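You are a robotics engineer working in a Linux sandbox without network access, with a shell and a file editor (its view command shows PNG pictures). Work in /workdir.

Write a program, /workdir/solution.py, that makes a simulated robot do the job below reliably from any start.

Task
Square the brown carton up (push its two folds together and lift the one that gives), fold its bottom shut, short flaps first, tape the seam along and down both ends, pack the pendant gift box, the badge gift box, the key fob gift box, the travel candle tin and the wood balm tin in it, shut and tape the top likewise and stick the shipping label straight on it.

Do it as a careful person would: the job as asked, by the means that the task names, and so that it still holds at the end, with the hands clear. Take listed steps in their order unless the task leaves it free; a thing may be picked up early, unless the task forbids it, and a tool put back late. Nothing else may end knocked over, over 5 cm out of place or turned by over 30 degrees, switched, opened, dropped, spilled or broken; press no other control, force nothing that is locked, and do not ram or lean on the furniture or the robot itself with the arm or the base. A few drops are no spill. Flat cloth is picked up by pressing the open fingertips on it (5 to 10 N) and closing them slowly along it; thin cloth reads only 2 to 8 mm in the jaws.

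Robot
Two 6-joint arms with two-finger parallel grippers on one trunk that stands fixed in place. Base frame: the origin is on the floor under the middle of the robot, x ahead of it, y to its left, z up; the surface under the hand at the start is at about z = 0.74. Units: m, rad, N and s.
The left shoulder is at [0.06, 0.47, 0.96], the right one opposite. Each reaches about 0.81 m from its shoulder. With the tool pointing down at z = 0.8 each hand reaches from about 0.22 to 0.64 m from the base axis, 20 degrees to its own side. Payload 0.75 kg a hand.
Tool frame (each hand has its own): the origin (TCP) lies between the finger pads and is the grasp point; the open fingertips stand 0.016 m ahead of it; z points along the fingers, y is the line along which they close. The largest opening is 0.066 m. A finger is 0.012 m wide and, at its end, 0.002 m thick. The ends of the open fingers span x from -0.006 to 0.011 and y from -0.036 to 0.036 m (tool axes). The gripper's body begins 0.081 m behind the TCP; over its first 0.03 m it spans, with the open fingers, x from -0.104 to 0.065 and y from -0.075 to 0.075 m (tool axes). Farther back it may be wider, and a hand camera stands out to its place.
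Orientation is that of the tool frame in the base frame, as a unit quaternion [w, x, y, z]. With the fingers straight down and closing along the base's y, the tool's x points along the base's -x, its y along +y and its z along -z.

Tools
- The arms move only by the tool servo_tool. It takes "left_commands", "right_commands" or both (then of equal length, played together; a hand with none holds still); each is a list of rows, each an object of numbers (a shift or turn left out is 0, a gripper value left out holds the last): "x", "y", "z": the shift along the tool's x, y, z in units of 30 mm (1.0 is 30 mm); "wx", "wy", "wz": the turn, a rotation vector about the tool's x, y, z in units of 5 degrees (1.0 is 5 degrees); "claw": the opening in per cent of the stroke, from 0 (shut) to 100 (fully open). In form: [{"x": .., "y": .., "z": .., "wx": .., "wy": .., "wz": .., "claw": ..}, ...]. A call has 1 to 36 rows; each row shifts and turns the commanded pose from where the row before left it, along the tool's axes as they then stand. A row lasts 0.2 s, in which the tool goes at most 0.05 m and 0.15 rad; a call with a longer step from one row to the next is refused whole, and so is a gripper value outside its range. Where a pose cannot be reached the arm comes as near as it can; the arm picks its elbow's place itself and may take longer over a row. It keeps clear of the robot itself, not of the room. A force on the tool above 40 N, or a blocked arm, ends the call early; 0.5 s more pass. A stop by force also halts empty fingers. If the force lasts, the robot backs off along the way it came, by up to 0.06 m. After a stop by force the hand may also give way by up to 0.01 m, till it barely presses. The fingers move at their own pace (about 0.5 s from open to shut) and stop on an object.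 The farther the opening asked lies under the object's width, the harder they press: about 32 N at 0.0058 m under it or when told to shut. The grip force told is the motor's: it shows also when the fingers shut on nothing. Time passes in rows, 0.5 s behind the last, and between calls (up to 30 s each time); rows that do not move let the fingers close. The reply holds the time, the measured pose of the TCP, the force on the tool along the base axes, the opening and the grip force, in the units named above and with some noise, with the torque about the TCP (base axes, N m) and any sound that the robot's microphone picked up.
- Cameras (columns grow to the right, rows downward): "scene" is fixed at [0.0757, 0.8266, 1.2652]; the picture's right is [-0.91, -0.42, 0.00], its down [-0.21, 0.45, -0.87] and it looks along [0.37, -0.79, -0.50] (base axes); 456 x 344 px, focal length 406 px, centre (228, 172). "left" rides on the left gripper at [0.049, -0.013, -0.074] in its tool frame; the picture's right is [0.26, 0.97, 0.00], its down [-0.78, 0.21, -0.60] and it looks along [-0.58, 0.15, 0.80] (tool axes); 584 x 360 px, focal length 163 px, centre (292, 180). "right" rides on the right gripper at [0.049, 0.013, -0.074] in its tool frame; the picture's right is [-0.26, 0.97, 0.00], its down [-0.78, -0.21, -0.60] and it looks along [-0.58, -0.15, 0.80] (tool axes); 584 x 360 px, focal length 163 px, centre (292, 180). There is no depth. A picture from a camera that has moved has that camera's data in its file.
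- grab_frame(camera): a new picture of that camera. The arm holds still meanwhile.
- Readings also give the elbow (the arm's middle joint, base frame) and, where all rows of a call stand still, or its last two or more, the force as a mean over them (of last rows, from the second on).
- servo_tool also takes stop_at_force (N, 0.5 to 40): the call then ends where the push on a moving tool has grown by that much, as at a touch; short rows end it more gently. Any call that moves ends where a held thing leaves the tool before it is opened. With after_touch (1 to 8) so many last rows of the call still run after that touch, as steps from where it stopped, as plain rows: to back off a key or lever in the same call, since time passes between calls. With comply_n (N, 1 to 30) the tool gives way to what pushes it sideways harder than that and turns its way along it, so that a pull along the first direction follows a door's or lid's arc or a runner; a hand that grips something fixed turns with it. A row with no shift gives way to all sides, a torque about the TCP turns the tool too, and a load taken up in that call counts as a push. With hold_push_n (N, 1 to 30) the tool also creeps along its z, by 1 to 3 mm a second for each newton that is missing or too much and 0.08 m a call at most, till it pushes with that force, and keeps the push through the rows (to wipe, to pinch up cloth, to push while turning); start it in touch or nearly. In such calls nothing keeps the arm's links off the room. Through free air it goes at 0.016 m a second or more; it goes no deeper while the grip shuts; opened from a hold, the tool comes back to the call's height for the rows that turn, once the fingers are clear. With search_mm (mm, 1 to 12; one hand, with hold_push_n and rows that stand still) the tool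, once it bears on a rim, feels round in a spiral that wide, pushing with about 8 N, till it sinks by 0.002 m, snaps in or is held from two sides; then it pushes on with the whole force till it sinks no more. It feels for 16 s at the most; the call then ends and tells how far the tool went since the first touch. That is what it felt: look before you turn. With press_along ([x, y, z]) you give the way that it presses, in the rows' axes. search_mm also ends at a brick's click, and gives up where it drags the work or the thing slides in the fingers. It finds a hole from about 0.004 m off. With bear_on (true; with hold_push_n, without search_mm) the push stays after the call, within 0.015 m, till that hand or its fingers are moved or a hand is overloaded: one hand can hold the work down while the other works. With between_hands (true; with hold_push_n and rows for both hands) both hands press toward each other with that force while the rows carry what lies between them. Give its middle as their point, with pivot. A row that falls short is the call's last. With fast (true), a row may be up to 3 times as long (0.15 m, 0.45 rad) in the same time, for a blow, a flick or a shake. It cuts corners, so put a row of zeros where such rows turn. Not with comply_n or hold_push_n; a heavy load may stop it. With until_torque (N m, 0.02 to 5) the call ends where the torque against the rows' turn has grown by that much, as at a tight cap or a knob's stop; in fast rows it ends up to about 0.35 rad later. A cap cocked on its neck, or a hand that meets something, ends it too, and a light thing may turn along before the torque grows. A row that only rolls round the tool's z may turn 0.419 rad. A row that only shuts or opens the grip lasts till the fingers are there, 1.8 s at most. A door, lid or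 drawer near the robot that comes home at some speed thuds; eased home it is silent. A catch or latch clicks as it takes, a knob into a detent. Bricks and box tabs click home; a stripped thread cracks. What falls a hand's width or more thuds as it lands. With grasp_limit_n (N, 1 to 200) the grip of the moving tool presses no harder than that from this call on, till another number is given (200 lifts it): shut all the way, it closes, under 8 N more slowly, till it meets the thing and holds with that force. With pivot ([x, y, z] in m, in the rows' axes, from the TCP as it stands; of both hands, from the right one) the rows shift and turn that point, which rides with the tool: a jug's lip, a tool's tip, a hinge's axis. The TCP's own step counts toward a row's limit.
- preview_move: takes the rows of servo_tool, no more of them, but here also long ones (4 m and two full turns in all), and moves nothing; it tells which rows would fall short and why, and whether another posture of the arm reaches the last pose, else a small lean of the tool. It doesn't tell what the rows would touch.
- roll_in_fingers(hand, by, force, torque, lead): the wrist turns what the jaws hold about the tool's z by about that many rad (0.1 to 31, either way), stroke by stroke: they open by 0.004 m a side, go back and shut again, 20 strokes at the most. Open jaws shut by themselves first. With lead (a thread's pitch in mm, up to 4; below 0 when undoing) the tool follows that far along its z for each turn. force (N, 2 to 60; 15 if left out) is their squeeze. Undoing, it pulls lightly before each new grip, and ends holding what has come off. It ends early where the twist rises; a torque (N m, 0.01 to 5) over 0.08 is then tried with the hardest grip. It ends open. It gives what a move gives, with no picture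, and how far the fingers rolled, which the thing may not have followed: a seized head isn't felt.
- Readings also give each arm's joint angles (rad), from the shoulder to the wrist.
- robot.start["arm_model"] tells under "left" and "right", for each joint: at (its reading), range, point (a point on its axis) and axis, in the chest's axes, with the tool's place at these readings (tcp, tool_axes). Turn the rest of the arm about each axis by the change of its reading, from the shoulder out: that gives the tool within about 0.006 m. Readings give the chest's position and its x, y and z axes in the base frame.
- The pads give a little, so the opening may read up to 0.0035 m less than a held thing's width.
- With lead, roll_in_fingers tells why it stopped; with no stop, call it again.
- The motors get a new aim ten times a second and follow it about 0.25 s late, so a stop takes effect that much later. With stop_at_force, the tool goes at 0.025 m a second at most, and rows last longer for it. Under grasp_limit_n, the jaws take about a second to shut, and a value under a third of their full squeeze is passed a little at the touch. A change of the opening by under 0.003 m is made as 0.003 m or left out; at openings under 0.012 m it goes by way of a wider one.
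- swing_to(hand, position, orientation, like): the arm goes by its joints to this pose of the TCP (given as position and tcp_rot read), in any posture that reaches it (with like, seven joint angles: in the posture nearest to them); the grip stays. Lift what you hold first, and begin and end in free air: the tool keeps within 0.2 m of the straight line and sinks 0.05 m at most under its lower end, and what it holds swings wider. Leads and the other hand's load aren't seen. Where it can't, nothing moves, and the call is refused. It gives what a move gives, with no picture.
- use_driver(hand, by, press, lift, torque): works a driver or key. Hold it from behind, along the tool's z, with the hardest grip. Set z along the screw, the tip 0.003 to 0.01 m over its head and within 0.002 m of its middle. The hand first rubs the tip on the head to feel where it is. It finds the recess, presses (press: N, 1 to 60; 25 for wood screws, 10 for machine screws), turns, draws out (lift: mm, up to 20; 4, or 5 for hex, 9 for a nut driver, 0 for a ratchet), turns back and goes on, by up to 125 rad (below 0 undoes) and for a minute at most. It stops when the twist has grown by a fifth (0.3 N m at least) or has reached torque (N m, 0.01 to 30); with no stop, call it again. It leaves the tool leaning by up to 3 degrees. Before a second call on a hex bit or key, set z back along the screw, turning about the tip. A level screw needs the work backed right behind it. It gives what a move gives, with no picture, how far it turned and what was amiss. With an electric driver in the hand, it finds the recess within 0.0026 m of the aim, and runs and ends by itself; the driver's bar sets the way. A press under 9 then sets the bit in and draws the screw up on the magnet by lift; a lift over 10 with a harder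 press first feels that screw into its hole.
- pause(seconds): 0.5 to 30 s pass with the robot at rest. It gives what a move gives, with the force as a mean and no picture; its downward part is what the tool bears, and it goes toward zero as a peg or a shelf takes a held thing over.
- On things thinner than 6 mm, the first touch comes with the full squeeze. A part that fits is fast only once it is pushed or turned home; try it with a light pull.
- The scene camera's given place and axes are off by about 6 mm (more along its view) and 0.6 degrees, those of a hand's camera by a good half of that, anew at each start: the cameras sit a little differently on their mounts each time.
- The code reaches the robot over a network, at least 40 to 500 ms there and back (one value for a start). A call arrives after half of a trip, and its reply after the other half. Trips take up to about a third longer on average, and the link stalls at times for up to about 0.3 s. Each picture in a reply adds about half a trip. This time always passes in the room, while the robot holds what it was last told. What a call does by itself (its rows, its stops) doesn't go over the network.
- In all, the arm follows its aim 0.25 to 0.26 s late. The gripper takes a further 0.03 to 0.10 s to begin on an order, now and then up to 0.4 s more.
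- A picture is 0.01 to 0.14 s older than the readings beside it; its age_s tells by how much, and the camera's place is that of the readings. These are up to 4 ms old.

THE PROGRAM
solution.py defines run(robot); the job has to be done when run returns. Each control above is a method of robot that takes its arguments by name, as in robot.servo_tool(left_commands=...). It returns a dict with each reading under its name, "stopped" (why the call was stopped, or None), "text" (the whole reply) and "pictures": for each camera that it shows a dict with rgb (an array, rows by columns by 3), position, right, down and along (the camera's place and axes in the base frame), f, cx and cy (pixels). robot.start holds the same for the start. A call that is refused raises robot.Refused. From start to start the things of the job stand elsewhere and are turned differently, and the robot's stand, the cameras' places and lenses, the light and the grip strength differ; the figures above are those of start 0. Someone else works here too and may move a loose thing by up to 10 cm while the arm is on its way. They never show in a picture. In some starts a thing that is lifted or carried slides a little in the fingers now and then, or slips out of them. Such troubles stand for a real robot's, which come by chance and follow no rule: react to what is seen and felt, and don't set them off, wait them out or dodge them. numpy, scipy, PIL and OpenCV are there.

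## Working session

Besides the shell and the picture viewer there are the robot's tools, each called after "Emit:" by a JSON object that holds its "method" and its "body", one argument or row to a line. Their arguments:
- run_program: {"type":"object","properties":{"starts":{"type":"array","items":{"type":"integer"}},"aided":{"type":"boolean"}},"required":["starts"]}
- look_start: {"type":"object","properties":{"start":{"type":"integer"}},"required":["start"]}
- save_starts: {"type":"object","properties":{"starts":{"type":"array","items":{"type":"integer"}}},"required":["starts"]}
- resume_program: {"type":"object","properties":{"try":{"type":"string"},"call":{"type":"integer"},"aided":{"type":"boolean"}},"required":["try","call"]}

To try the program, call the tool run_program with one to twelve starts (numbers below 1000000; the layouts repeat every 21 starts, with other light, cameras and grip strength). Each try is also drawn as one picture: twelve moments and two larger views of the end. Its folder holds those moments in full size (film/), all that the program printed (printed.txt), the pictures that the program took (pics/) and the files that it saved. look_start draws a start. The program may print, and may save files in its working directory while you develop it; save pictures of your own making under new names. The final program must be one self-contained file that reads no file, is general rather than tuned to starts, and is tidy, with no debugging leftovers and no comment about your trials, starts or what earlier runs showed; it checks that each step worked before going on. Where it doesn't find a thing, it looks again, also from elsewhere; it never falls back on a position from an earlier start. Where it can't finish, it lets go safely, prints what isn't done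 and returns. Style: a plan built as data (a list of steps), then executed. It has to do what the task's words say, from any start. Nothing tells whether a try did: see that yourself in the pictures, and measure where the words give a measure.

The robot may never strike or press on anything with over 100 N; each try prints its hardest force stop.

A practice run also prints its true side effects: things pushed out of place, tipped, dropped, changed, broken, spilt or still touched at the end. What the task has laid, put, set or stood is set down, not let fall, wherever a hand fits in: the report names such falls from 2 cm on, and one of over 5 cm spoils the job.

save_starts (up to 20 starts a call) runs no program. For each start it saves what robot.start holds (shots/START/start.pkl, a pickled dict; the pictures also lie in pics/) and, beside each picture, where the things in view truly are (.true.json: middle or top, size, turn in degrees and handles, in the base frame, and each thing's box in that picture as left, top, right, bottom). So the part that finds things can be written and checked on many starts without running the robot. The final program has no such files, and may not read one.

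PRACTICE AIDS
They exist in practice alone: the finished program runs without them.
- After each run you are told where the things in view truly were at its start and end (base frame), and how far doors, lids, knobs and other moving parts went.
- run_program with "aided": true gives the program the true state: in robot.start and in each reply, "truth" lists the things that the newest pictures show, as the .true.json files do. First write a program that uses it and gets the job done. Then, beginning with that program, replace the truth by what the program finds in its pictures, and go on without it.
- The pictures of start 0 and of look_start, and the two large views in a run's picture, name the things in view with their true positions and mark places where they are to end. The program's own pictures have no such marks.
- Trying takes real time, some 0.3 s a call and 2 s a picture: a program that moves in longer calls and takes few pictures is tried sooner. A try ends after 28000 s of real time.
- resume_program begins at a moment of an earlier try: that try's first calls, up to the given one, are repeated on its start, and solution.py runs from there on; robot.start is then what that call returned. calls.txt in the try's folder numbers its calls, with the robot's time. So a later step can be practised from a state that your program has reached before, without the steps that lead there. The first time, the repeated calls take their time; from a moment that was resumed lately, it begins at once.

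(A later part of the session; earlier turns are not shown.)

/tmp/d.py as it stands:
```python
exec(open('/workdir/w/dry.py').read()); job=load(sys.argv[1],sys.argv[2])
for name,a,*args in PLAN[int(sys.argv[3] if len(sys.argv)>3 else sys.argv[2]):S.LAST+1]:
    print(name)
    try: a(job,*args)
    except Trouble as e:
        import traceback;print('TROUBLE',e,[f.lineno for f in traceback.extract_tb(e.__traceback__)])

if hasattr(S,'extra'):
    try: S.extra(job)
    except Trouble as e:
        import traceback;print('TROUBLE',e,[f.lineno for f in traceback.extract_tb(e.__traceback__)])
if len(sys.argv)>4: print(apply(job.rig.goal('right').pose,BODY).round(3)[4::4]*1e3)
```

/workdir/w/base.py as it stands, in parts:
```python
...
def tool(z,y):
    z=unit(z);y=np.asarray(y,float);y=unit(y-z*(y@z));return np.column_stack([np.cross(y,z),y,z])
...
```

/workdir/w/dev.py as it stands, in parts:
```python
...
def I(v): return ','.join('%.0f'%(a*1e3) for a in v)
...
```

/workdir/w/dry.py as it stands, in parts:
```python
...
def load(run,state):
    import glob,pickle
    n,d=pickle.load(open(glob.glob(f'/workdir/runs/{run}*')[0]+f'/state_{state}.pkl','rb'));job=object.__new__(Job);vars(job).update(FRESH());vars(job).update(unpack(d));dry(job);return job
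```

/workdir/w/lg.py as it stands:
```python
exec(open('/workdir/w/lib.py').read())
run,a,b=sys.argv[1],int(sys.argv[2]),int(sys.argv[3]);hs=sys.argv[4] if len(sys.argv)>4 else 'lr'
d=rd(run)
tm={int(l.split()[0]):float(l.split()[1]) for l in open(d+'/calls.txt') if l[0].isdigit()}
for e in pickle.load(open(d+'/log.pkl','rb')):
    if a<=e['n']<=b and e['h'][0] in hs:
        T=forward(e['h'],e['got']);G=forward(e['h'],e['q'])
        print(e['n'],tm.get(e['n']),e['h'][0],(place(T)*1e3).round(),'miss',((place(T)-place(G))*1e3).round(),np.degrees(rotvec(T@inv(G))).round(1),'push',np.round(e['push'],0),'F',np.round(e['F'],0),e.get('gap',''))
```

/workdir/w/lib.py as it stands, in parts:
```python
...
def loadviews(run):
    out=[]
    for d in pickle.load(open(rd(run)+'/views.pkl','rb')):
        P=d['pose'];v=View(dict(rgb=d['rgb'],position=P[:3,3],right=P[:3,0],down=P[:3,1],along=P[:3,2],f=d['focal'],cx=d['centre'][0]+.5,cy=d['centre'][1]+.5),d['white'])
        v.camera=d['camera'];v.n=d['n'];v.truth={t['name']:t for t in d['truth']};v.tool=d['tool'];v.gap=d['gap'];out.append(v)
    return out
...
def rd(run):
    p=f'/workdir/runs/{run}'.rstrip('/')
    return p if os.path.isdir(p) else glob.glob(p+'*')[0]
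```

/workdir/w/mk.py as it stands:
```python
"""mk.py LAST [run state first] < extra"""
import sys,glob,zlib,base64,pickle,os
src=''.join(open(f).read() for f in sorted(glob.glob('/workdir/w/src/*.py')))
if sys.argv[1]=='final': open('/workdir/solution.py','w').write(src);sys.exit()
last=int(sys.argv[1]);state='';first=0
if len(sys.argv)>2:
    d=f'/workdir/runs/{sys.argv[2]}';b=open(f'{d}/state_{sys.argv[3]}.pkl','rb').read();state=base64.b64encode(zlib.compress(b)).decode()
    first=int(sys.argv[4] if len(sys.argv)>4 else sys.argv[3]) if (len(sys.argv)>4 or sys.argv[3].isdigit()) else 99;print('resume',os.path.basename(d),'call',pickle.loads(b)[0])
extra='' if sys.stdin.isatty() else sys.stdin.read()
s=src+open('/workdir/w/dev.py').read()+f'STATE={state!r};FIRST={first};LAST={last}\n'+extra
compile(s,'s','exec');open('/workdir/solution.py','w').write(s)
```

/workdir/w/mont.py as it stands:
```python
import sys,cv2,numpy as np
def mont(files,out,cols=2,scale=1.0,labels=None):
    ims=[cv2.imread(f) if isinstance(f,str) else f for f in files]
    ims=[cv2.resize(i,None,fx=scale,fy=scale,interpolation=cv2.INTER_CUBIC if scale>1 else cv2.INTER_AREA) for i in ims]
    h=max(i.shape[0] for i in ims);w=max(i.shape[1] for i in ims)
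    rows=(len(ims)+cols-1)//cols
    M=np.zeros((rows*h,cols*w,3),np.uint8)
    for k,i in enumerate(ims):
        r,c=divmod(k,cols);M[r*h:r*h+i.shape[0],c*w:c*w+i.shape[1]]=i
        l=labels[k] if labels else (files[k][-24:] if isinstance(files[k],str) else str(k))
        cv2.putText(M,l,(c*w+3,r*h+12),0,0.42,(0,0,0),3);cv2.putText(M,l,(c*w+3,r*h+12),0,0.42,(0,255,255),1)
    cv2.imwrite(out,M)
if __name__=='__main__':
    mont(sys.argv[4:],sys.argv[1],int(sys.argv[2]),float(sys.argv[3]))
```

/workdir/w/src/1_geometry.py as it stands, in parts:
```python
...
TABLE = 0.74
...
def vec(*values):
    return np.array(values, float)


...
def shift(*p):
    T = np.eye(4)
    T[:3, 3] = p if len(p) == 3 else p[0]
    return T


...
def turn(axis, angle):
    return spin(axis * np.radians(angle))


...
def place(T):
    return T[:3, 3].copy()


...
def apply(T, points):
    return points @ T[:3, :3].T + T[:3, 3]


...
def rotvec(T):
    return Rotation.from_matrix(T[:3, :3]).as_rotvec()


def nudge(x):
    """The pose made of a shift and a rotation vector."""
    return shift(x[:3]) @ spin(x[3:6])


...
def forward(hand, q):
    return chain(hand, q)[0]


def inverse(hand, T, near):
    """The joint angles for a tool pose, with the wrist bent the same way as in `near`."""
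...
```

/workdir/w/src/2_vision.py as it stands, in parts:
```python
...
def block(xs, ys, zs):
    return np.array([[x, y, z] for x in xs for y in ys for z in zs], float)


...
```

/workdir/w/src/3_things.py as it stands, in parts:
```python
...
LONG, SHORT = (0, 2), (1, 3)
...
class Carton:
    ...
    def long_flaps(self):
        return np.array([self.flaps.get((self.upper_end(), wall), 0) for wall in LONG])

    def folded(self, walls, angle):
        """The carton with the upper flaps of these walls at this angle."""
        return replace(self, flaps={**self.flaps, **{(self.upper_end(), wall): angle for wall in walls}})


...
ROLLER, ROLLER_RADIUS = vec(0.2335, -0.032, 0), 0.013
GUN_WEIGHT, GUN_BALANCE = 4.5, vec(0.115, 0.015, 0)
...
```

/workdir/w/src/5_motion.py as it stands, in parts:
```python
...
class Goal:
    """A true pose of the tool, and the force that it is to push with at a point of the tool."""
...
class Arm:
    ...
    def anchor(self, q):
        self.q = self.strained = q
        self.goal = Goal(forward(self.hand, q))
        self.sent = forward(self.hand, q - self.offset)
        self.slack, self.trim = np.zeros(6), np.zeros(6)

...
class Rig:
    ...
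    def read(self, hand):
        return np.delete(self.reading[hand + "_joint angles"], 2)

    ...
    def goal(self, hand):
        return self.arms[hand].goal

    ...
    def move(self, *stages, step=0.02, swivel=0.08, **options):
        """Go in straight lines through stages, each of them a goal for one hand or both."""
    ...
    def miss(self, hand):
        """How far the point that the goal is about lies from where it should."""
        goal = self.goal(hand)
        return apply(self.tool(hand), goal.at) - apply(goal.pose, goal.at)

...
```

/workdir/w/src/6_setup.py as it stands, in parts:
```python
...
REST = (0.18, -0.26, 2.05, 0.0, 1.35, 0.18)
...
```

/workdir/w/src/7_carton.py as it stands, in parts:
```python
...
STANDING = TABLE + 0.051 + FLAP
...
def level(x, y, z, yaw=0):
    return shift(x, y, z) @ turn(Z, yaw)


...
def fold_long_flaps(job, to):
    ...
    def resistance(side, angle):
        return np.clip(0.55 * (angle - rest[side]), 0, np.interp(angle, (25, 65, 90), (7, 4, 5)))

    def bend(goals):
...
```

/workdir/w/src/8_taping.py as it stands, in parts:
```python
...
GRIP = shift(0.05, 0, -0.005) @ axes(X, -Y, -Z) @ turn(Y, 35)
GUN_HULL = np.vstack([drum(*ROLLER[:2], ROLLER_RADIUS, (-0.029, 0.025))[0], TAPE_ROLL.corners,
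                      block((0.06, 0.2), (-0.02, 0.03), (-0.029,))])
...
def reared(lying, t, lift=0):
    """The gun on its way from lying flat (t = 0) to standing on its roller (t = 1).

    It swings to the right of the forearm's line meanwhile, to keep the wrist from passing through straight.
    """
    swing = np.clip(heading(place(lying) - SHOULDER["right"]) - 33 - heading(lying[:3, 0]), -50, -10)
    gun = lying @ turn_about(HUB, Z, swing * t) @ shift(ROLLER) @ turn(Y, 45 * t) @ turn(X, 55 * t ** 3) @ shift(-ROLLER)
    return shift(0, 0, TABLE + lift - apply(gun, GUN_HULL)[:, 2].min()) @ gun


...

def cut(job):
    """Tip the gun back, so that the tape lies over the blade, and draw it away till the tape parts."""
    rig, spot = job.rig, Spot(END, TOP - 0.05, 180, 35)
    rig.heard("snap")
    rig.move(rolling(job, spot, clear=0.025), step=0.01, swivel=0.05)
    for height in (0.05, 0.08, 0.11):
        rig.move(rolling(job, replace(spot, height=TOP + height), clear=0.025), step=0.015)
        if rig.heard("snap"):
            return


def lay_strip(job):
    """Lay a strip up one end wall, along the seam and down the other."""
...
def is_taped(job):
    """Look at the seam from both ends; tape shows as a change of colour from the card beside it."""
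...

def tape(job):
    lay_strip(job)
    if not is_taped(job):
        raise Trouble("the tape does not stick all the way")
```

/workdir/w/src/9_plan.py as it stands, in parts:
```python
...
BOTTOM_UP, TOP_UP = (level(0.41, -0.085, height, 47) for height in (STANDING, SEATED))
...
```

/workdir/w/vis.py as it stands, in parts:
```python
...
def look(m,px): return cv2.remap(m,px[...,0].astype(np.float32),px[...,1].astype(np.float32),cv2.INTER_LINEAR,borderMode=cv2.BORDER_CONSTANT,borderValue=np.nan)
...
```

```bash
cd /workdir; python3 - <<'E' > /tmp/x.txt
exec(open('/workdir/w/lib.py').read())
n,d=pickle.load(open(rd('106_start44')+'/state_6.pkl','rb'))
e=[e for e in pickle.load(open(rd('106_start44')+'/log.pkl','rb')) if e['n']==280][0]
print(f'''HEAR=True
def extra(job):
    rig,arm=job.rig,job.rig.arms['right'];rig.reading=rig.robot.start;rig.robot.n=280
    lying=job.gun_home=np.array({d['gun_home'].tolist()});job.gun_in_tool=np.array({d['gun_in_tool'].tolist()});q=np.array({e['q'].tolist()})
    arm.anchor(q);arm.sent=forward('right',np.array({e['sent'].tolist()})-arm.offset);arm.slack=np.array({e['slack'].tolist()});arm.trim=np.array({e['trim'].tolist()})
    print('trim',arm.trim*1e3)
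    K=inv(reared(lying,1,.002))@forward('right',q)
    arm.weight,arm.weight_at=GUN_WEIGHT/2,apply(job.gun_in_tool,GUN_BALANCE)
    def show(tag): print('  ',rig.robot.n,tag,'miss',I(rig.miss('right')),np.degrees(rotvec(rig.tool('right')@inv(rig.goal('right').pose))),'F',np.array(rig.reading['right_wrist_force']),'M',np.array(rig.reading['right_ft_torque']),'q',np.round(rig.reading['right_joint angles'],2).tolist())
    g=lambda t:{{"right": Goal(reared(lying,t,.002*t)@K,0*Z,apply(job.gun_in_tool,ROLLER))}}
    show('begin');rig.look('right')
    rig.move(*map(g,np.linspace(.9,.3,7)),swivel=.05);show('.3')
    for t in (.25,.2,.17,.14,.12,.1,.05): rig.move(g(t),swivel=.02);show(t)
    rig.look('right')
''')
E
python3 w/mk.py 4 106_start44 5 99 < /tmp/x.txt
```

```text
resume 106_start44 call 167
```

Emit:
{"method": "resume_program", "body": {
  "try": "106_start44",
  "call": 280,
  "aided": true
}}

```text
start 44: the program ran to its end; ended at 453 s after 25 calls; force stops 7, the hardest at 44 N; side effects: order gun is still touched; picture: runs/108_start44/film.png
truly, at the start (base frame, m): brown carton middle [0.48, 0.103, 0.742], turned -115.0 degrees; pendant gift box middle [0.355, 0.309, 0.753], turned -100.0 degrees; brown carton inside top [0.44, 0.122, 0.818], turned -115.0 degrees; badge gift box middle [0.441, 0.414, 0.756], turned -115.0 degrees; key fob gift box middle [0.484, 0.3, 0.751], turned -106.0 degrees; travel candle tin middle [0.577, 0.385, 0.759], turned -77.0 degrees; wood balm tin middle [0.595, -0.412, 0.752], turned -123.0 degrees; shipping label middle [0.675, 0.254, 0.815], turned -87.0 degrees; brown carton back bottom flap middle [0.336, 0.005, 0.751], turned to 0.0 degrees (shut 90.0, open 0.0); brown carton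 back wall middle [0.416, -0.033, 0.751], turned to 178.0 degrees (shut 90.0, open 0.0); brown carton back top flap middle [0.496, -0.071, 0.751], turned to 0.0 degrees (shut 90.0, open 0.0); brown carton front bottom flap middle [0.4, 0.141, 0.742], turned to 0.0 degrees (shut 90.0, open 0.0); brown carton left bottom flap middle [0.419, 0.171, 0.748], turned to 0.0 degrees (shut 90.0, open 0.0); brown carton left wall middle [0.496, 0.135, 0.748], turned to 2.0 degrees (shut 90.0, open 0.0); brown carton front top flap middle [0.561, 0.065, 0.742], turned to 0.0 degrees (shut 90.0, open 0.0); brown carton left top flap middle [0.572, 0.098, 0.748], turned to 0.0 degrees (shut 90.0, open 0.0)
truly, at the end (base frame, m): brown carton middle [0.358, -0.142, 0.866], turned -43.0 degrees; pendant gift box middle [0.355, 0.309, 0.753], turned -100.0 degrees; brown carton inside top [0.41, -0.086, 0.911], turned -43.0 degrees; badge gift box middle [0.441, 0.414, 0.756], turned -115.0 degrees; key fob gift box middle [0.484, 0.3, 0.751], turned -106.0 degrees; travel candle tin middle [0.577, 0.385, 0.759], turned -77.0 degrees; wood balm tin middle [0.595, -0.412, 0.752], turned -123.0 degrees; shipping label middle [0.675, 0.254, 0.815], turned -87.0 degrees; red tape gun middle [0.536, -0.273, 0.841], turned -4.0 degrees; brown carton right wall middle [0.495, -0.164, 0.866], turned to 87.4 degrees (shut 90.0, open 0.0); brown carton right top flap middle [0.495, -0.164, 0.782], turned to -0.0 degrees (shut 90.0, open 0.0); brown carton right bottom flap middle [0.468, -0.137, 0.909], turned to 97.1 degrees (shut 90.0, open 0.0); brown carton front bottom flap middle [0.384, -0.114, 0.917], turned to 90.3 degrees (shut 90.0, open 0.0); brown carton back bottom flap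 middle [0.441, -0.062, 0.917], turned to 90.4 degrees (shut 90.0, open 0.0); brown carton left bottom flap middle [0.357, -0.039, 0.908], turned to 97.5 degrees (shut 90.0, open 0.0); brown carton back wall middle [0.467, -0.034, 0.866], turned to 92.6 degrees (shut 90.0, open 0.0)
truly, parts that move: brown carton back bottom flap turns from 90 (shut) to 0 (open) degrees: 0 at the start, 0 to 90.5 on the way, 90.4 at the end; brown carton back wall turns from 90 (shut) to 0 (open) degrees: 178 at the start, 92.6 to 178 on the way, 92.6 at the end; brown carton back top flap turns from 90 (shut) to 0 (open) degrees: 0 at the start, 0 to 2.8 on the way, 2.6 at the end; brown carton front bottom flap turns from 90 (shut) to 0 (open) degrees: 0 at the start, 0 to 90.5 on the way, 90.3 at the end; brown carton left bottom flap turns from 90 (shut) to 0 (open) degrees: 0 at the start, 0 to 97.7 on the way, 97.5 at the end; brown carton left wall turns from 90 (shut) to 0 (open) degrees: 2 at the start, 2 to 87.4 on the way, 87.4 at the end; brown carton front top flap turns from 90 (shut) to 0 (open) degrees: 0 at the start, -7.4 to 2.3 on the way, 1.1 at the end; brown carton left top flap turns from 90 (shut) to 0 (open) degrees: 0 at the start, 0 to 0 on the way, 0 at the end
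trim [-3.   8.  -5.3  2.4  0.9 -6.3]
   280 begin miss 3,1,-1 [ 0.3 -0.2  0.1] F [ 1.2 -0.7 -1.1] M [-0.1  0.3  0.1] q [0.13, 0.4, 0.0, 1.68, 0.78, 0.95, -2.67]
   282 .3 miss 22,-13,37 [ 7.6 -4.  -8.5] F [ 6.2  1.4 35. ] M [ 2.7  2.2 -0.2] q [0.51, 0.34, 0.0, 1.98, -0.51, 0.37, -2.05]
    # 283 STOP row 3 (right hand): the force on the tool passed its limit at 43 N (the re
    # 286 STOP row 6 (right hand): the force on the tool passed its limit at 43 N (the re
    # 289 STOP row 3 (right hand): the force on the tool passed its limit at 44 N (the re
   292 0.25 miss 21,-22,47 [  9.   -4.8 -10. ] F [ 7.3  0.3 39.4] M [3.6 2.5 0. ] q [0.52, 0.33, 0.0, 2.02, -0.7, 0.32, -1.85]
    # 293 STOP row 3 (right hand): the force on the tool passed its limit at 43 N (the re
    # 296 STOP row 4 (right hand): the force on the tool passed its limit at 42 N (the re
    # 299 STOP row 3 (right hand): the force on the tool passed its limit at 43 N (the re
    # 302 STOP row 3 (right hand): the force on the tool passed its limit at 42 N (the re
FAILED at call 304 Blocked stopped in row 3 (right hand): the force on the tool passed its limit at 42 N (the readings are from after the stop); the commanded pose is now the measured one ['extra:1931', 'move:756', 'play:1831', 'play:743']
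 >> 305  c 413,-88,866 y46 e -7,2,-0 1.3 w 87.4
```

```bash
cd /workdir; cat > /tmp/c.py <<'E'
exec(open('/workdir/w/lib.py').read())
def dense(xs,ys,zs): return block(*[np.linspace(a,b,2+int(abs(b-a)/.006)) for a,b in(xs,ys,zs)])
DENSE=np.vstack([dense((-.02,.02),(-.078,.078),(-.071,-.096)),dense((.04,.062),(-.03,.03),(-.071,-.091)),dense((-.115,0),(-.02,.02),(-.094,-.139)),dense((-.03,.03),(-.03,.03),(-.096,-.2))])
def gap(P,deck):
    d=abs(apply(inv(deck),P)-vec(0,0,-.1))-vec(.079,.112,.153);return (norm(np.maximum(d,0),axis=1)+np.minimum(d.max(1),0)).min()
def path(lying,K=GRIP,deck=BOTTOM_UP,f=None):
    f=f or reared;q=vec(*REST);o=[];m=9;g=9
    for t in np.linspace(0,1,11):
        G=f(lying,t,.002*t);T=G@K;q=inverse('right',T,q);m=min(m,q[4]);o.append(gap(apply(T,DENSE),deck));g=min(g,gap(apply(G,GUN_HULL),deck))
    return '%s up %.0f gun %.0f q5 %.2f q6 %.2f'%((np.array(o)*1e3).round().astype(int),gap(apply(shift(.09*Z)@lying@GRIP,DENSE),deck)*1e3,g*1e3,m,q[5])
if __name__=='__main__':
    for x in (.33,.357,.38,.407,.43): print(x,path(shift(x,-.308,.769)@turn(Z,5)))
    n,d=pickle.load(open(rd('106_start44')+'/state_6.pkl','rb'));lying=d['gun_home']
    for e in pickle.load(open(rd('106_start44')+'/log.pkl','rb')):
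        if e['n'] in(280,304,436): print(e['n'],path(lying,inv(reared(lying,1,.002))@forward('right',e['q']),level(.413,-.089,STANDING,46)))
E
python3 /tmp/c.py; python3 - <<'E'
import json,glob
for n in range(5):
    T={t['name']:t for f in glob.glob(f'/workdir/shots/{n}/pics/*.true.json') for t in json.load(open(f))['things']}
    print(n,[(k,t['centre'],t['yaw']) for k,t in T.items() if 'gun' in k or 'balm' in k])
E
```

```text
0.33 [ 67  61  55  48  40  33  36  51  74  99 127] up 68 gun 1 q5 0.26 q6 -2.91
0.357 [ 49  43  36  29  22  15  28  48  73 103 131] up 49 gun 15 q5 0.25 q6 -2.88
0.38 [ 33  27  20  13   6   7  23  47  78 110 135] up 34 gun 31 q5 0.23 q6 -2.83
0.407 [ 15   8   4   3   3   3  26  57  90 114 131] up 16 gun 50 q5 0.22 q6 -2.78
0.43 [ 10   7   4   3   3  18  38  68  91 110 126] up 10 gun 67 q5 0.22 q6 -2.73
280 [  7   1  -7  -8  -8  -4  21  51  85 107 124] up 13 gun 45 q5 0.25 q6 -2.74
304 [ 21  15   7   0  -5  -4  10  38  70  88 101] up 13 gun 45 q5 0.28 q6 -2.62
436 [  6   0  -7  -8  -8  -4  21  52  85 109 126] up 13 gun 45 q5 0.25 q6 -2.74
0 [('wood balm tin', [0.322, -0.409, 0.752], -76.0)]
1 [('wood balm tin', [0.414, -0.441, 0.752], -93.0)]
2 [('wood balm tin', [0.595, -0.412, 0.752], -123.0)]
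3 [('wood balm tin', [0.551, -0.4, 0.752], -93.0)]
4 [('wood balm tin', [0.435, -0.39, 0.752], -90.0)]
```

```bash
cd /workdir; cat > /tmp/c2.py <<'E'
s=open('/tmp/c.py').read();exec(s[:s.index("if __name__")])
TIN={0:(.322,-.409),1:(.414,-.441),2:(.595,-.412),3:(.551,-.4),4:(.435,-.39)}
HULL=np.vstack([GUN_HULL,dense((.16,.245),(-.047,.022),(-.029,.029)),dense((-.058,.07),(-.01,.01),(-.016,.016))])
def tin(lying,f,c):
    m=9
    for t in np.linspace(0,1,21):
        G=f(lying,t,.002*t);P=np.vstack([apply(G,HULL),apply(G@GRIP,DENSE)])
        m=min(m,np.hypot(np.maximum(norm(P[:,:2]-c,axis=1)-.0225,0),np.maximum(P[:,2]-.764,0)).min())
    return round(m*1e3)
n,d=pickle.load(open(rd('106_start44')+'/state_6.pkl','rb'));ly=d['gun_home']
e=[e for e in pickle.load(open(rd('106_start44')+'/log.pkl','rb')) if e['n']==280][0];K=inv(reared(ly,1,.002))@forward('right',e['q'])
for R,k in (((1,1,1),3),((.355,-.322,1),3),((.35,-.32,1),4),((.345,-.318,1),4)):
    f=lambda lying,t,lift=0:reared(shift(min(1,k*t)*np.minimum(vec(*R)-place(lying),0))@lying,t,lift)
    print(R,k)
    for x in (.357,.407): print('  ',x,path(shift(x,-.308,.769)@turn(Z,5),f=f))
    print('   44 ',path(ly,K,level(.413,-.089,STANDING,46),f))
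    print('   tin',[tin(shift(.407 if n==2 else .357,-.308,.769)@turn(Z,5),f,c) for n,c in TIN.items()])
E
python3 /tmp/c2.py
```

```text
(1, 1, 1) 3
   0.357 [ 49  43  36  29  22  15  28  48  73 103 131] up 49 gun 15 q5 0.25 q6 -2.88
   0.407 [ 15   8   4   3   3   3  26  57  90 114 131] up 16 gun 50 q5 0.22 q6 -2.78
   44  [  7   1  -7  -8  -8  -4  21  51  85 107 124] up 13 gun 45 q5 0.25 q6 -2.74
   tin [50, 73, 26, 20, 47]
(0.355, -0.322, 1) 3
   0.357 [ 49  46  43  39  33  26  36  55  79 111 141] up 49 gun 16 q5 0.25 q6 -2.89
   0.407 [ 15  22  29  36  33  26  36  55  79 111 141] up 16 gun 26 q5 0.22 q6 -2.89
   44  [  7  15  21  28  25  18  30  50  75 107 136] up 13 gun 22 q5 0.26 q6 -2.85
   tin [50, 73, 4, 9, 43]
(0.35, -0.32, 1) 4
   0.357 [ 49  48  47  43  35  28  36  55  78 109 139] up 49 gun 16 q5 0.24 q6 -2.90
   0.407 [ 15  28  40  43  35  28  36  55  78 109 139] up 16 gun 20 q5 0.22 q6 -2.90
   44  [  7  20  33  35  28  21  30  50  74 105 134] up 13 gun 16 q5 0.26 q6 -2.86
   tin [50, 73, 8, 8, 40]
(0.345, -0.318, 1) 4
   0.357 [ 49  49  49  45  37  31  36  54  77 107 137] up 49 gun 15 q5 0.25 q6 -2.91
   0.407 [ 15  28  42  45  37  31  36  54  77 107 137] up 16 gun 16 q5 0.23 q6 -2.91
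   44  [  7  21  35  37  30  23  30  50  73 103 132] up 13 gun 13 q5 0.26 q6 -2.87
   tin [50, 73, 13, 7, 40]
```

```bash
cd /workdir; sed -i 's/^for R,k in .*/for R,k in (((.345,-.313,1),4),((.34,-.312,1),3)):/' /tmp/c2.py; python3 /tmp/c2.py; head -8 runs/106_start50/printed.txt | cut -c1-200; python3 w/lg.py 106_start50 205 262 r | cut -c1-160; cat > /tmp/g3.py <<'E'
exec(open('/workdir/w/lib.py').read())
V=[v for v in loadviews('106_start50') if 330<v.n<339 or 474<v.n<482]
print([(v.n,v.camera) for v in V])
ims=[cv2.resize(v.rgb[...,::-1],(584,360)) for v in V if v.camera!='scene'][:4]
cv2.imwrite('/workdir/w/a.png',np.vstack([np.hstack(ims[:2]),np.hstack(ims[2:4])]))
E
python3 /tmp/g3.py
```

```text
(0.345, -0.313, 1) 4
   0.357 [ 49  48  46  41  34  27  33  52  75 104 132] up 49 gun 12 q5 0.25 q6 -2.90
   0.407 [ 15  27  39  41  34  27  33  52  75 104 132] up 16 gun 12 q5 0.23 q6 -2.90
   44  [  7  20  32  34  26  19  29  48  71 100 128] up 13 gun 8 q5 0.27 q6 -2.86
   tin [50, 73, 17, 10, 44]
(0.34, -0.312, 1) 3
   0.357 [ 49  47  45  42  37  30  34  52  75 102 131] up 49 gun 9 q5 0.25 q6 -2.91
   0.407 [ 15  23  31  39  37  30  34  52  75 102 131] up 16 gun 9 q5 0.23 q6 -2.91
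   44  [  7  16  24  32  29  22  30  49  72  98 126] up 13 gun 5 q5 0.26 q6 -2.86
   tin [50, 73, 20, 8, 46]
 [0] m1.01 m1.00 m1.01 h6.4 span 21 m1.01 h10.0 h6.8 h8.5 span 4 m0.95 [1] >> 122  front [0.419, -0.01, 0.742] yaw -5.0 tilt 0 est [418.3  -9.6 742. ] -3.9 77 w 77.5
 z1,2 m0.98 [2] >> 135  c 382,1,866 y-1 e -0,-1,-0 0.2 w 91.0
    # 143 STOP row 1 (right hand): the held thing left the tool; the commanded pose is no
 m0.85 [3] >> 157  c 409,-84,866 y47 e 1,1,-0 1.3 w 87.3 lb 111 rb 111
 | / / m0.90 [4]42/f9/g22.5 42/f11/g24.3 R25/f2/g23.4 6/f11/g21.6 R7/f4/g21.9 R25/f4/g21.9 R47/f3/g21.9  m0.89Could not tape the bottom: the tape does not stick all the way.
   FAILED at call 337 ['tape:1508']
 >> 338  c 405,-88,866 y47 e 1,0,-0 1.7 w 87.5
 m0.85R44/f4/g21.9 R29/f2/g21.9 R13/f1/g21.9 R8/f5/g21.9 R25/f4/g21.9 R42/f4/g21.9  m0.88 [5] m0.91 [6] z1,5 m0.89 [7] z1,3 m0.81 [8] >> 518  c 364,47,792 y-0 e -3,-3,0 0.3 w 87.5 lb 94
205 303.5 r [ 411. -301.  765.] miss [2. 1. 1.] [ 0.2 -0.2  0.1] push [0. 0. 0.] F [-2. -1.  1.] 21.6
207 311.0 r [ 475. -306.  909.] miss [-0.  0. -3.] [-0.1  0.3 -0.2] push [0. 0. 0.] F [-0.  2. -2.] 21.6
208 312.2 r [ 477. -305.  962.] miss [2. 1. 2.] [ 0.3 -0.6 -0.1] push [0. 0. 0.] F [ 2. -0. -8.] 21.6
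210 316.9 r [ 561. -219. 1140.] miss [2. 2. 5.] [ 0.6 -0.8 -0.3] push [0. 0. 0.] F [ 2.  2. -8.] 21.6
211 319.9 r [ 642. -292.  967.] miss [-0.  2.  5.] [ 0.4 -1.   0. ] push [0. 0. 0.] F [-10.  -0.  -3.] 21.6
212 320.9 r [ 632. -284.  961.] miss [ 3. -2. -1.] [ 0.1 -0.7 -0.4] push [0. 0. 0.] F [14. -2. -8.] 21.6
214 321.9 r [ 632. -284.  965.] miss [ 3. -2.  2.] [ 0.3 -1.  -0.6] push [0. 0. 0.] F [-7.  0. -4.] 21.6
215 322.8 r [ 632. -284.  965.] miss [ 2. -3.  2.] [-0.  -0.9 -0.3] push [0. 0. 0.] F [-4. -0. -4.] 21.6
216 323.6 r [ 631. -284.  964.] miss [ 2. -3.  1.] [-0.3 -0.6 -0.3] push [0. 0. 0.] F [-4. -1. -4.] 21.6
217 324.4 r [ 630. -285.  964.] miss [ 1. -4.  1.] [-0.1 -0.5 -0. ] push [0. 0. 0.] F [-4. -1. -4.] 21.6
218 325.6 r [ 627. -287.  961.] miss [  4. -11.  -2.] [-0.3  0.  -0.9] push [-1.  1.  0.] F [16. -5. -6.] 21.6
219 326.5 r [ 627. -287.  962.] miss [  4. -11.  -3.] [-0.2 -0.  -0.9] push [-1.  1.  0.] F [15. -5. -7.] 21.6
220 327.3 r [ 627. -287.  962.] miss [  3. -11.  -3.] [-0.1  0.1 -0.9] push [-2.  2.  0.] F [13. -5. -6.] 21.6
221 328.1 r [ 627. -287.  962.] miss [  3. -11.  -4.] [-0.1  0.1 -0.9] push [-2.  2.  0.] F [10. -5. -7.] 21.6
222 328.9 r [ 627. -287.  964.] miss [  3. -11.  -3.] [-0.1 -0.1 -0.6] push [-3.  3.  0.] F [ 6. -4. -8.] 21.9
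223 329.8 r [ 626. -286.  964.] miss [  3. -10.  -2.] [-0.1 -0.1 -0.6] push [-3.  3.  0.] F [ 5. -5. -6.] 21.9
224 330.6 r [ 626. -286.  964.] miss [  3. -10.  -2.] [-0.1 -0.1 -0.5] push [-4.  3.  0.] F [ 8. -7. -4.] 21.9
225 331.5 r [ 626. -286.  964.] miss [  3. -10.  -1.] [-0.1 -0.1 -0.6] push [-4.  3.  0.] F [ 7. -7. -3.] 21.9
226 332.3 r [ 626. -286.  965.] miss [  2. -10.  -1.] [-0.  -0.1 -0.6] push [-5.  5.  0.] F [ 6. -8. -1.] 21.9
227 333.1 r [ 624. -282.  964.] miss [ 0. -6. -1.] [ 0.4  0.3 -0.2] push [-7.  6.  0.] F [ 2. -8. -2.] 22.5
228 334.1 r [ 629. -278.  966.] miss [-0.  3.  2.] [0.  0.5 0.2] push [0. 0. 0.] F [-9.  1. -3.] 22.5
229 335.0 r [ 629. -278.  966.] miss [-1.  3.  2.] [-0.   0.5  0.3] push [0. 0. 0.] F [-10.  -0.  -4.] 22.5
231 336.1 r [ 627. -280.  972.] miss [ 1. -2. -4.] [ 0.   0.8 -0.2] push [0. 0. 0.] F [14. -1. -6.] 22.5
232 336.9 r [ 627. -280.  973.] miss [ 1. -2. -2.] [ 0.1  0.3 -0.4] push [0. 0. 0.] F [12. -3. -7.] 22.5
233 337.7 r [ 626. -279.  975.] miss [-0. -1. -0.] [-0.1 -0.2 -0.1] push [0. 0. 0.] F [ 8. -1. -7.] 22.5
234 339.0 r [ 618. -275.  977.] miss [-3. -2.  1.] [0.2 0.1 0. ] push [-8.  7.  0.] F [16. -8. -4.] 24.3
235 340.4 r [ 623. -271.  980.] miss [-3.  7.  6.] [ 0.1 -0.5  0.6] push [0. 0. 0.] F [-8.  0. -4.] 23.7
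236 341.5 r [ 626. -275.  992.] miss [-2.  5.  5.] [-0.1 -0.3  0.5] push [0. 0. 0.] F [-8.  0. -4.] 23.7
238 342.5 r [ 624. -276.  993.] miss [-2.  4. -1.] [-0.   0.1  0.6] push [0. 0. 0.] F [11. -2. -6.] 23.7
239 343.3 r [ 624. -276.  994.] miss [-2.  4. -0.] [ 0.2 -0.2  0.3] push [0. 0. 0.] F [12. -1. -7.] 23.7
240 344.2 r [ 625. -279.  994.] miss [-1.  2. -1.] [-0.   0.3  0. ] push [0. 0. 0.] F [ 1.  0. -8.] 23.7
241 345.1 r [ 625. -279.  995.] miss [-1.  1.  1.] [-0.   0.3  0.2] push [0. 0. 0.] F [-4.  0. -6.] 23.4
242 346.3 r [ 622. -281.  997.] miss [ 2. -6.  2.] [-0.3 -0.8 -0.2] push [-1.  1.  0.] F [14. -3. -5.] 23.4
243 347.1 r [ 621. -281.  997.] miss [ 2. -6.  3.] [-0.3 -0.8 -0.2] push [-1.  1.  0.] F [13. -4. -6.] 23.4
244 348.3 r [ 626. -280. 1002.] miss [-0. -0.  7.] [-0.  -0.3 -0. ] push [0. 0. 0.] F [-9.  1. -5.] 23.1
245 349.3 r [ 626. -282. 1012.] miss [-1. -0.  2.] [-0.1 -0.4  0.3] push [0. 0. 0.] F [ 3. -1. -9.] 23.1
247 350.6 r [ 629. -280. 1021.] miss [-3.  1.  7.] [ 0.2 -0.1  0. ] push [0. 0. 0.] F [-8.  1. -4.] 22.2
248 351.4 r [ 632. -280. 1015.] miss [-0.  2.  1.] [0.1 0.3 0.2] push [0. 0. 0.] F [-9.  0. -5.] 22.2
249 352.2 r [ 632. -282. 1016.] miss [0. 0. 2.] [ 0.  -0.   0.2] push [0. 0. 0.] F [-2.  0. -2.] 22.2
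250 353.0 r [ 633. -283. 1012.] miss [ 1. -1. -1.] [-0.  -0.3 -0.1] push [0. 0. 0.] F [ 8. -1. -4.] 22.2
251 354.0 r [ 631. -285. 1010.] miss [ 5. -9. -4.] [ 0.1  0.3 -1.2] push [-1.  1.  0.] F [14. -3. -4.] 21.9
252 354.9 r [ 629. -281. 1012.] miss [ 3. -5. -4.] [ 0.4  1.3 -1.2] push [-1.  1.  0.] F [ 8. -0. -6.] 21.9
253 355.7 r [ 621. -266. 1011.] miss [-5. 11. -3.] [0.8 2.  0.5] push [-2.  2.  0.] F [ 7. -1. -2.] 21.6
254 356.5 r [ 621. -266. 1011.] miss [-5. 11. -1.] [0.8 1.9 0.6] push [-2.  2.  0.] F [ 2. -1. -1.] 21.6
255 357.4 r [ 620. -262. 1011.] miss [-6. 15.  0.] [1.1 2.1 0.8] push [-3.  3.  0.] F [-2. -0. -1.] 21.6
256 358.3 r [ 620. -262. 1008.] miss [-6. 15. -0.] [1.2 2.7 0.7] push [-3.  3.  0.] F [-1. -1. -1.] 21.6
257 359.1 r [ 619. -258. 1006.] miss [-7. 19. -1.] [1.3 3.3 0.7] push [-4.  3.  0.] F [-2. -0. -0.] 21.6
258 360.0 r [ 619. -258. 1004.] miss [-7. 19. -1.] [1.6 3.6 0.5] push [-4.  3.  0.] F [-1.  0. -0.] 21.6
259 360.9 r [ 619. -258. 1004.] miss [-7. 19. -0.] [1.6 3.7 0.7] push [-5.  5.  0.] F [ 5. -2.  1.] 21.6
260 361.7 r [ 619. -259. 1003.] miss [-7. 18. -0.] [1.9 3.8 0.4] push [-7.  6.  0.] F [ 7. -3.  1.] 21.6
261 362.5 r [ 618. -258. 1004.] miss [-8. 18.  1.] [2.  3.8 0.5] push [-8.  7.  0.] F [ 8. -5.  1.] 21.6
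262 364.0 r [ 635. -286. 1003.] miss [ 3. -4.  2.] [ 0.2  0.4 -0.9] push [0. 0. 0.] F [-9.  0. -2.] 21.6
[(332, 'left'), (333, 'right'), (335, 'left'), (336, 'right'), (338, 'scene'), (475, 'left'), (476, 'right'), (478, 'left'), (479, 'right')]
```

View /workdir/w/a.png

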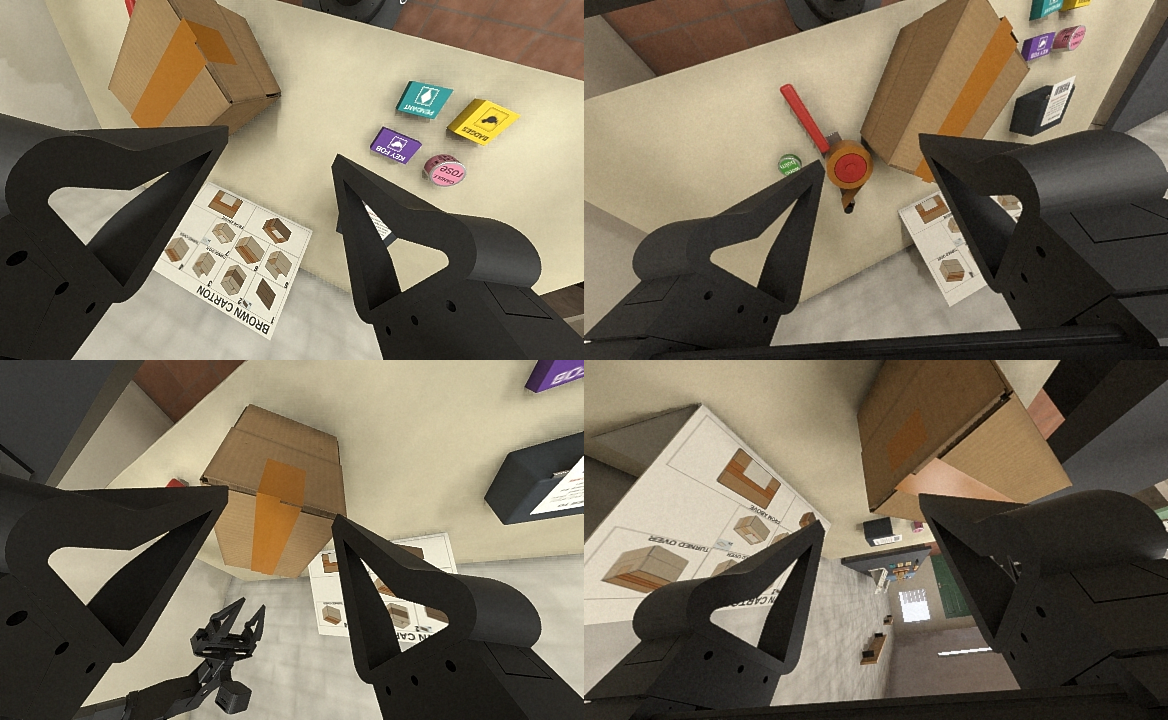

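```bash
cd /workdir; python3 - <<'E'
import sys;sys.path.insert(0,'/workdir/w');from rep import *
rep('8_','''    It swings to the right of the forearm's line meanwhile, to keep the wrist from passing through straight.
    """
''','''    It is drawn back meanwhile, so that the hand clears the carton, and swings to the right of the
    forearm's line, so that the wrist does not pass through straight.
    """
    lying = shift(min(1, 4 * t) * np.minimum(REARING - place(lying), 0) * (X + Y)) @ lying
''')
rep('8_','''GUN_HULL = np''','''REARING = vec(0.348, -0.315, TABLE)
GUN_HULL = np''')
rep('8_','''    cut(job)
    rig.nudge(left=Z''','''    cut(job)
    job.carton = job.carton.folded(LONG, 90)
    rig.nudge(left=Z''')
rep('8_','''def tape(job):
    lay_strip(job)
''','''def tape(job):
    if job.carton.long_flaps().min() > 80 and is_taped(job):
        return
    lay_strip(job)
''')
rep('7_','''        return np.clip(0.55 * (angle - rest[side]), 0, np.interp(angle, (25, 65, 90), (7, 4, 5)))
''','''        stiffest = 7 if abs(rest[side]) < 20 else 2.5
        return np.clip(0.55 * (angle - rest[side]), 0, np.interp(angle, (25, 65, 90), (stiffest, 4, 5)))
''')
E
python3 w/mk.py 19 </dev/null; python3 /tmp/d.py 106_start44 5 2>&1 | head -12 | cut -c1-200
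```

```text
tape the bottom
  line [1513, 1464, 1316] right 3 rows to [ 406.8 -303.6  794. ] q [0.59, 0.31, 2.38, -1.89, 0.3, -0.81] gun@2:0 gun r@0:6
  line [1513, 1464, 1318] right 4 rows to [ 406.8 -303.6  764. ] q [0.59, 0.42, 2.37, -2.17, 0.34, -0.52] gun@2:0 gun r@0:6
  line [1513, 1464, 1320, 792] right 1 rows to [ 406.8 -303.6  764. ] q [0.59, 0.42, 2.37, -2.17, 0.34, -0.52] gun@0:-15 gun r@0:6
  line [1513, 1464, 1326] right 33 rows to [ 462.4 -312.5  911.9] q [0.07, 0.26, 1.94, 0.92, 0.96, -2.9] gun@2:-15
44/f11/g20.0 26/f11/g20.0 8/f11/g20.0 7/f11/g20.0 26/f11/g20.0 44/f11/g20.0   line [1513, 1476, 1454] right 2 rows to [ 241.3   67.3 1197.4] q [1.52, 0.4, 0.91, -0.94, 1.28, 0.38] reach 0.568 phantom 
  line [1513, 1482, 1339] right 31 rows to [ 402.8 -305.1  779.6] q [0.58, 0.35, 2.35, -1.67, 0.25, -1.02] gun@2:-15
  line [1513, 1482, 1341] right 2 rows to [ 406.8 -303.6  764. ] q [0.59, 0.42, 2.37, -2.17, 0.34, -0.52] gun@0:-15 gun r@0:6
  line [1513, 1482, 1344, 792] right 1 rows to [ 406.8 -303.6  764. ] q [0.59, 0.42, 2.37, -2.17, 0.34, -0.52] gun@2:3 gun r@0:7
  line [1513, 1482, 1345, 811] right 5 rows to [ 396.8 -303.6  854. ] q [0.61, 0.09, 2.39, -1.18, 0.32, -1.53] gun@2:3
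turn the carton straight
lay it on its side
```

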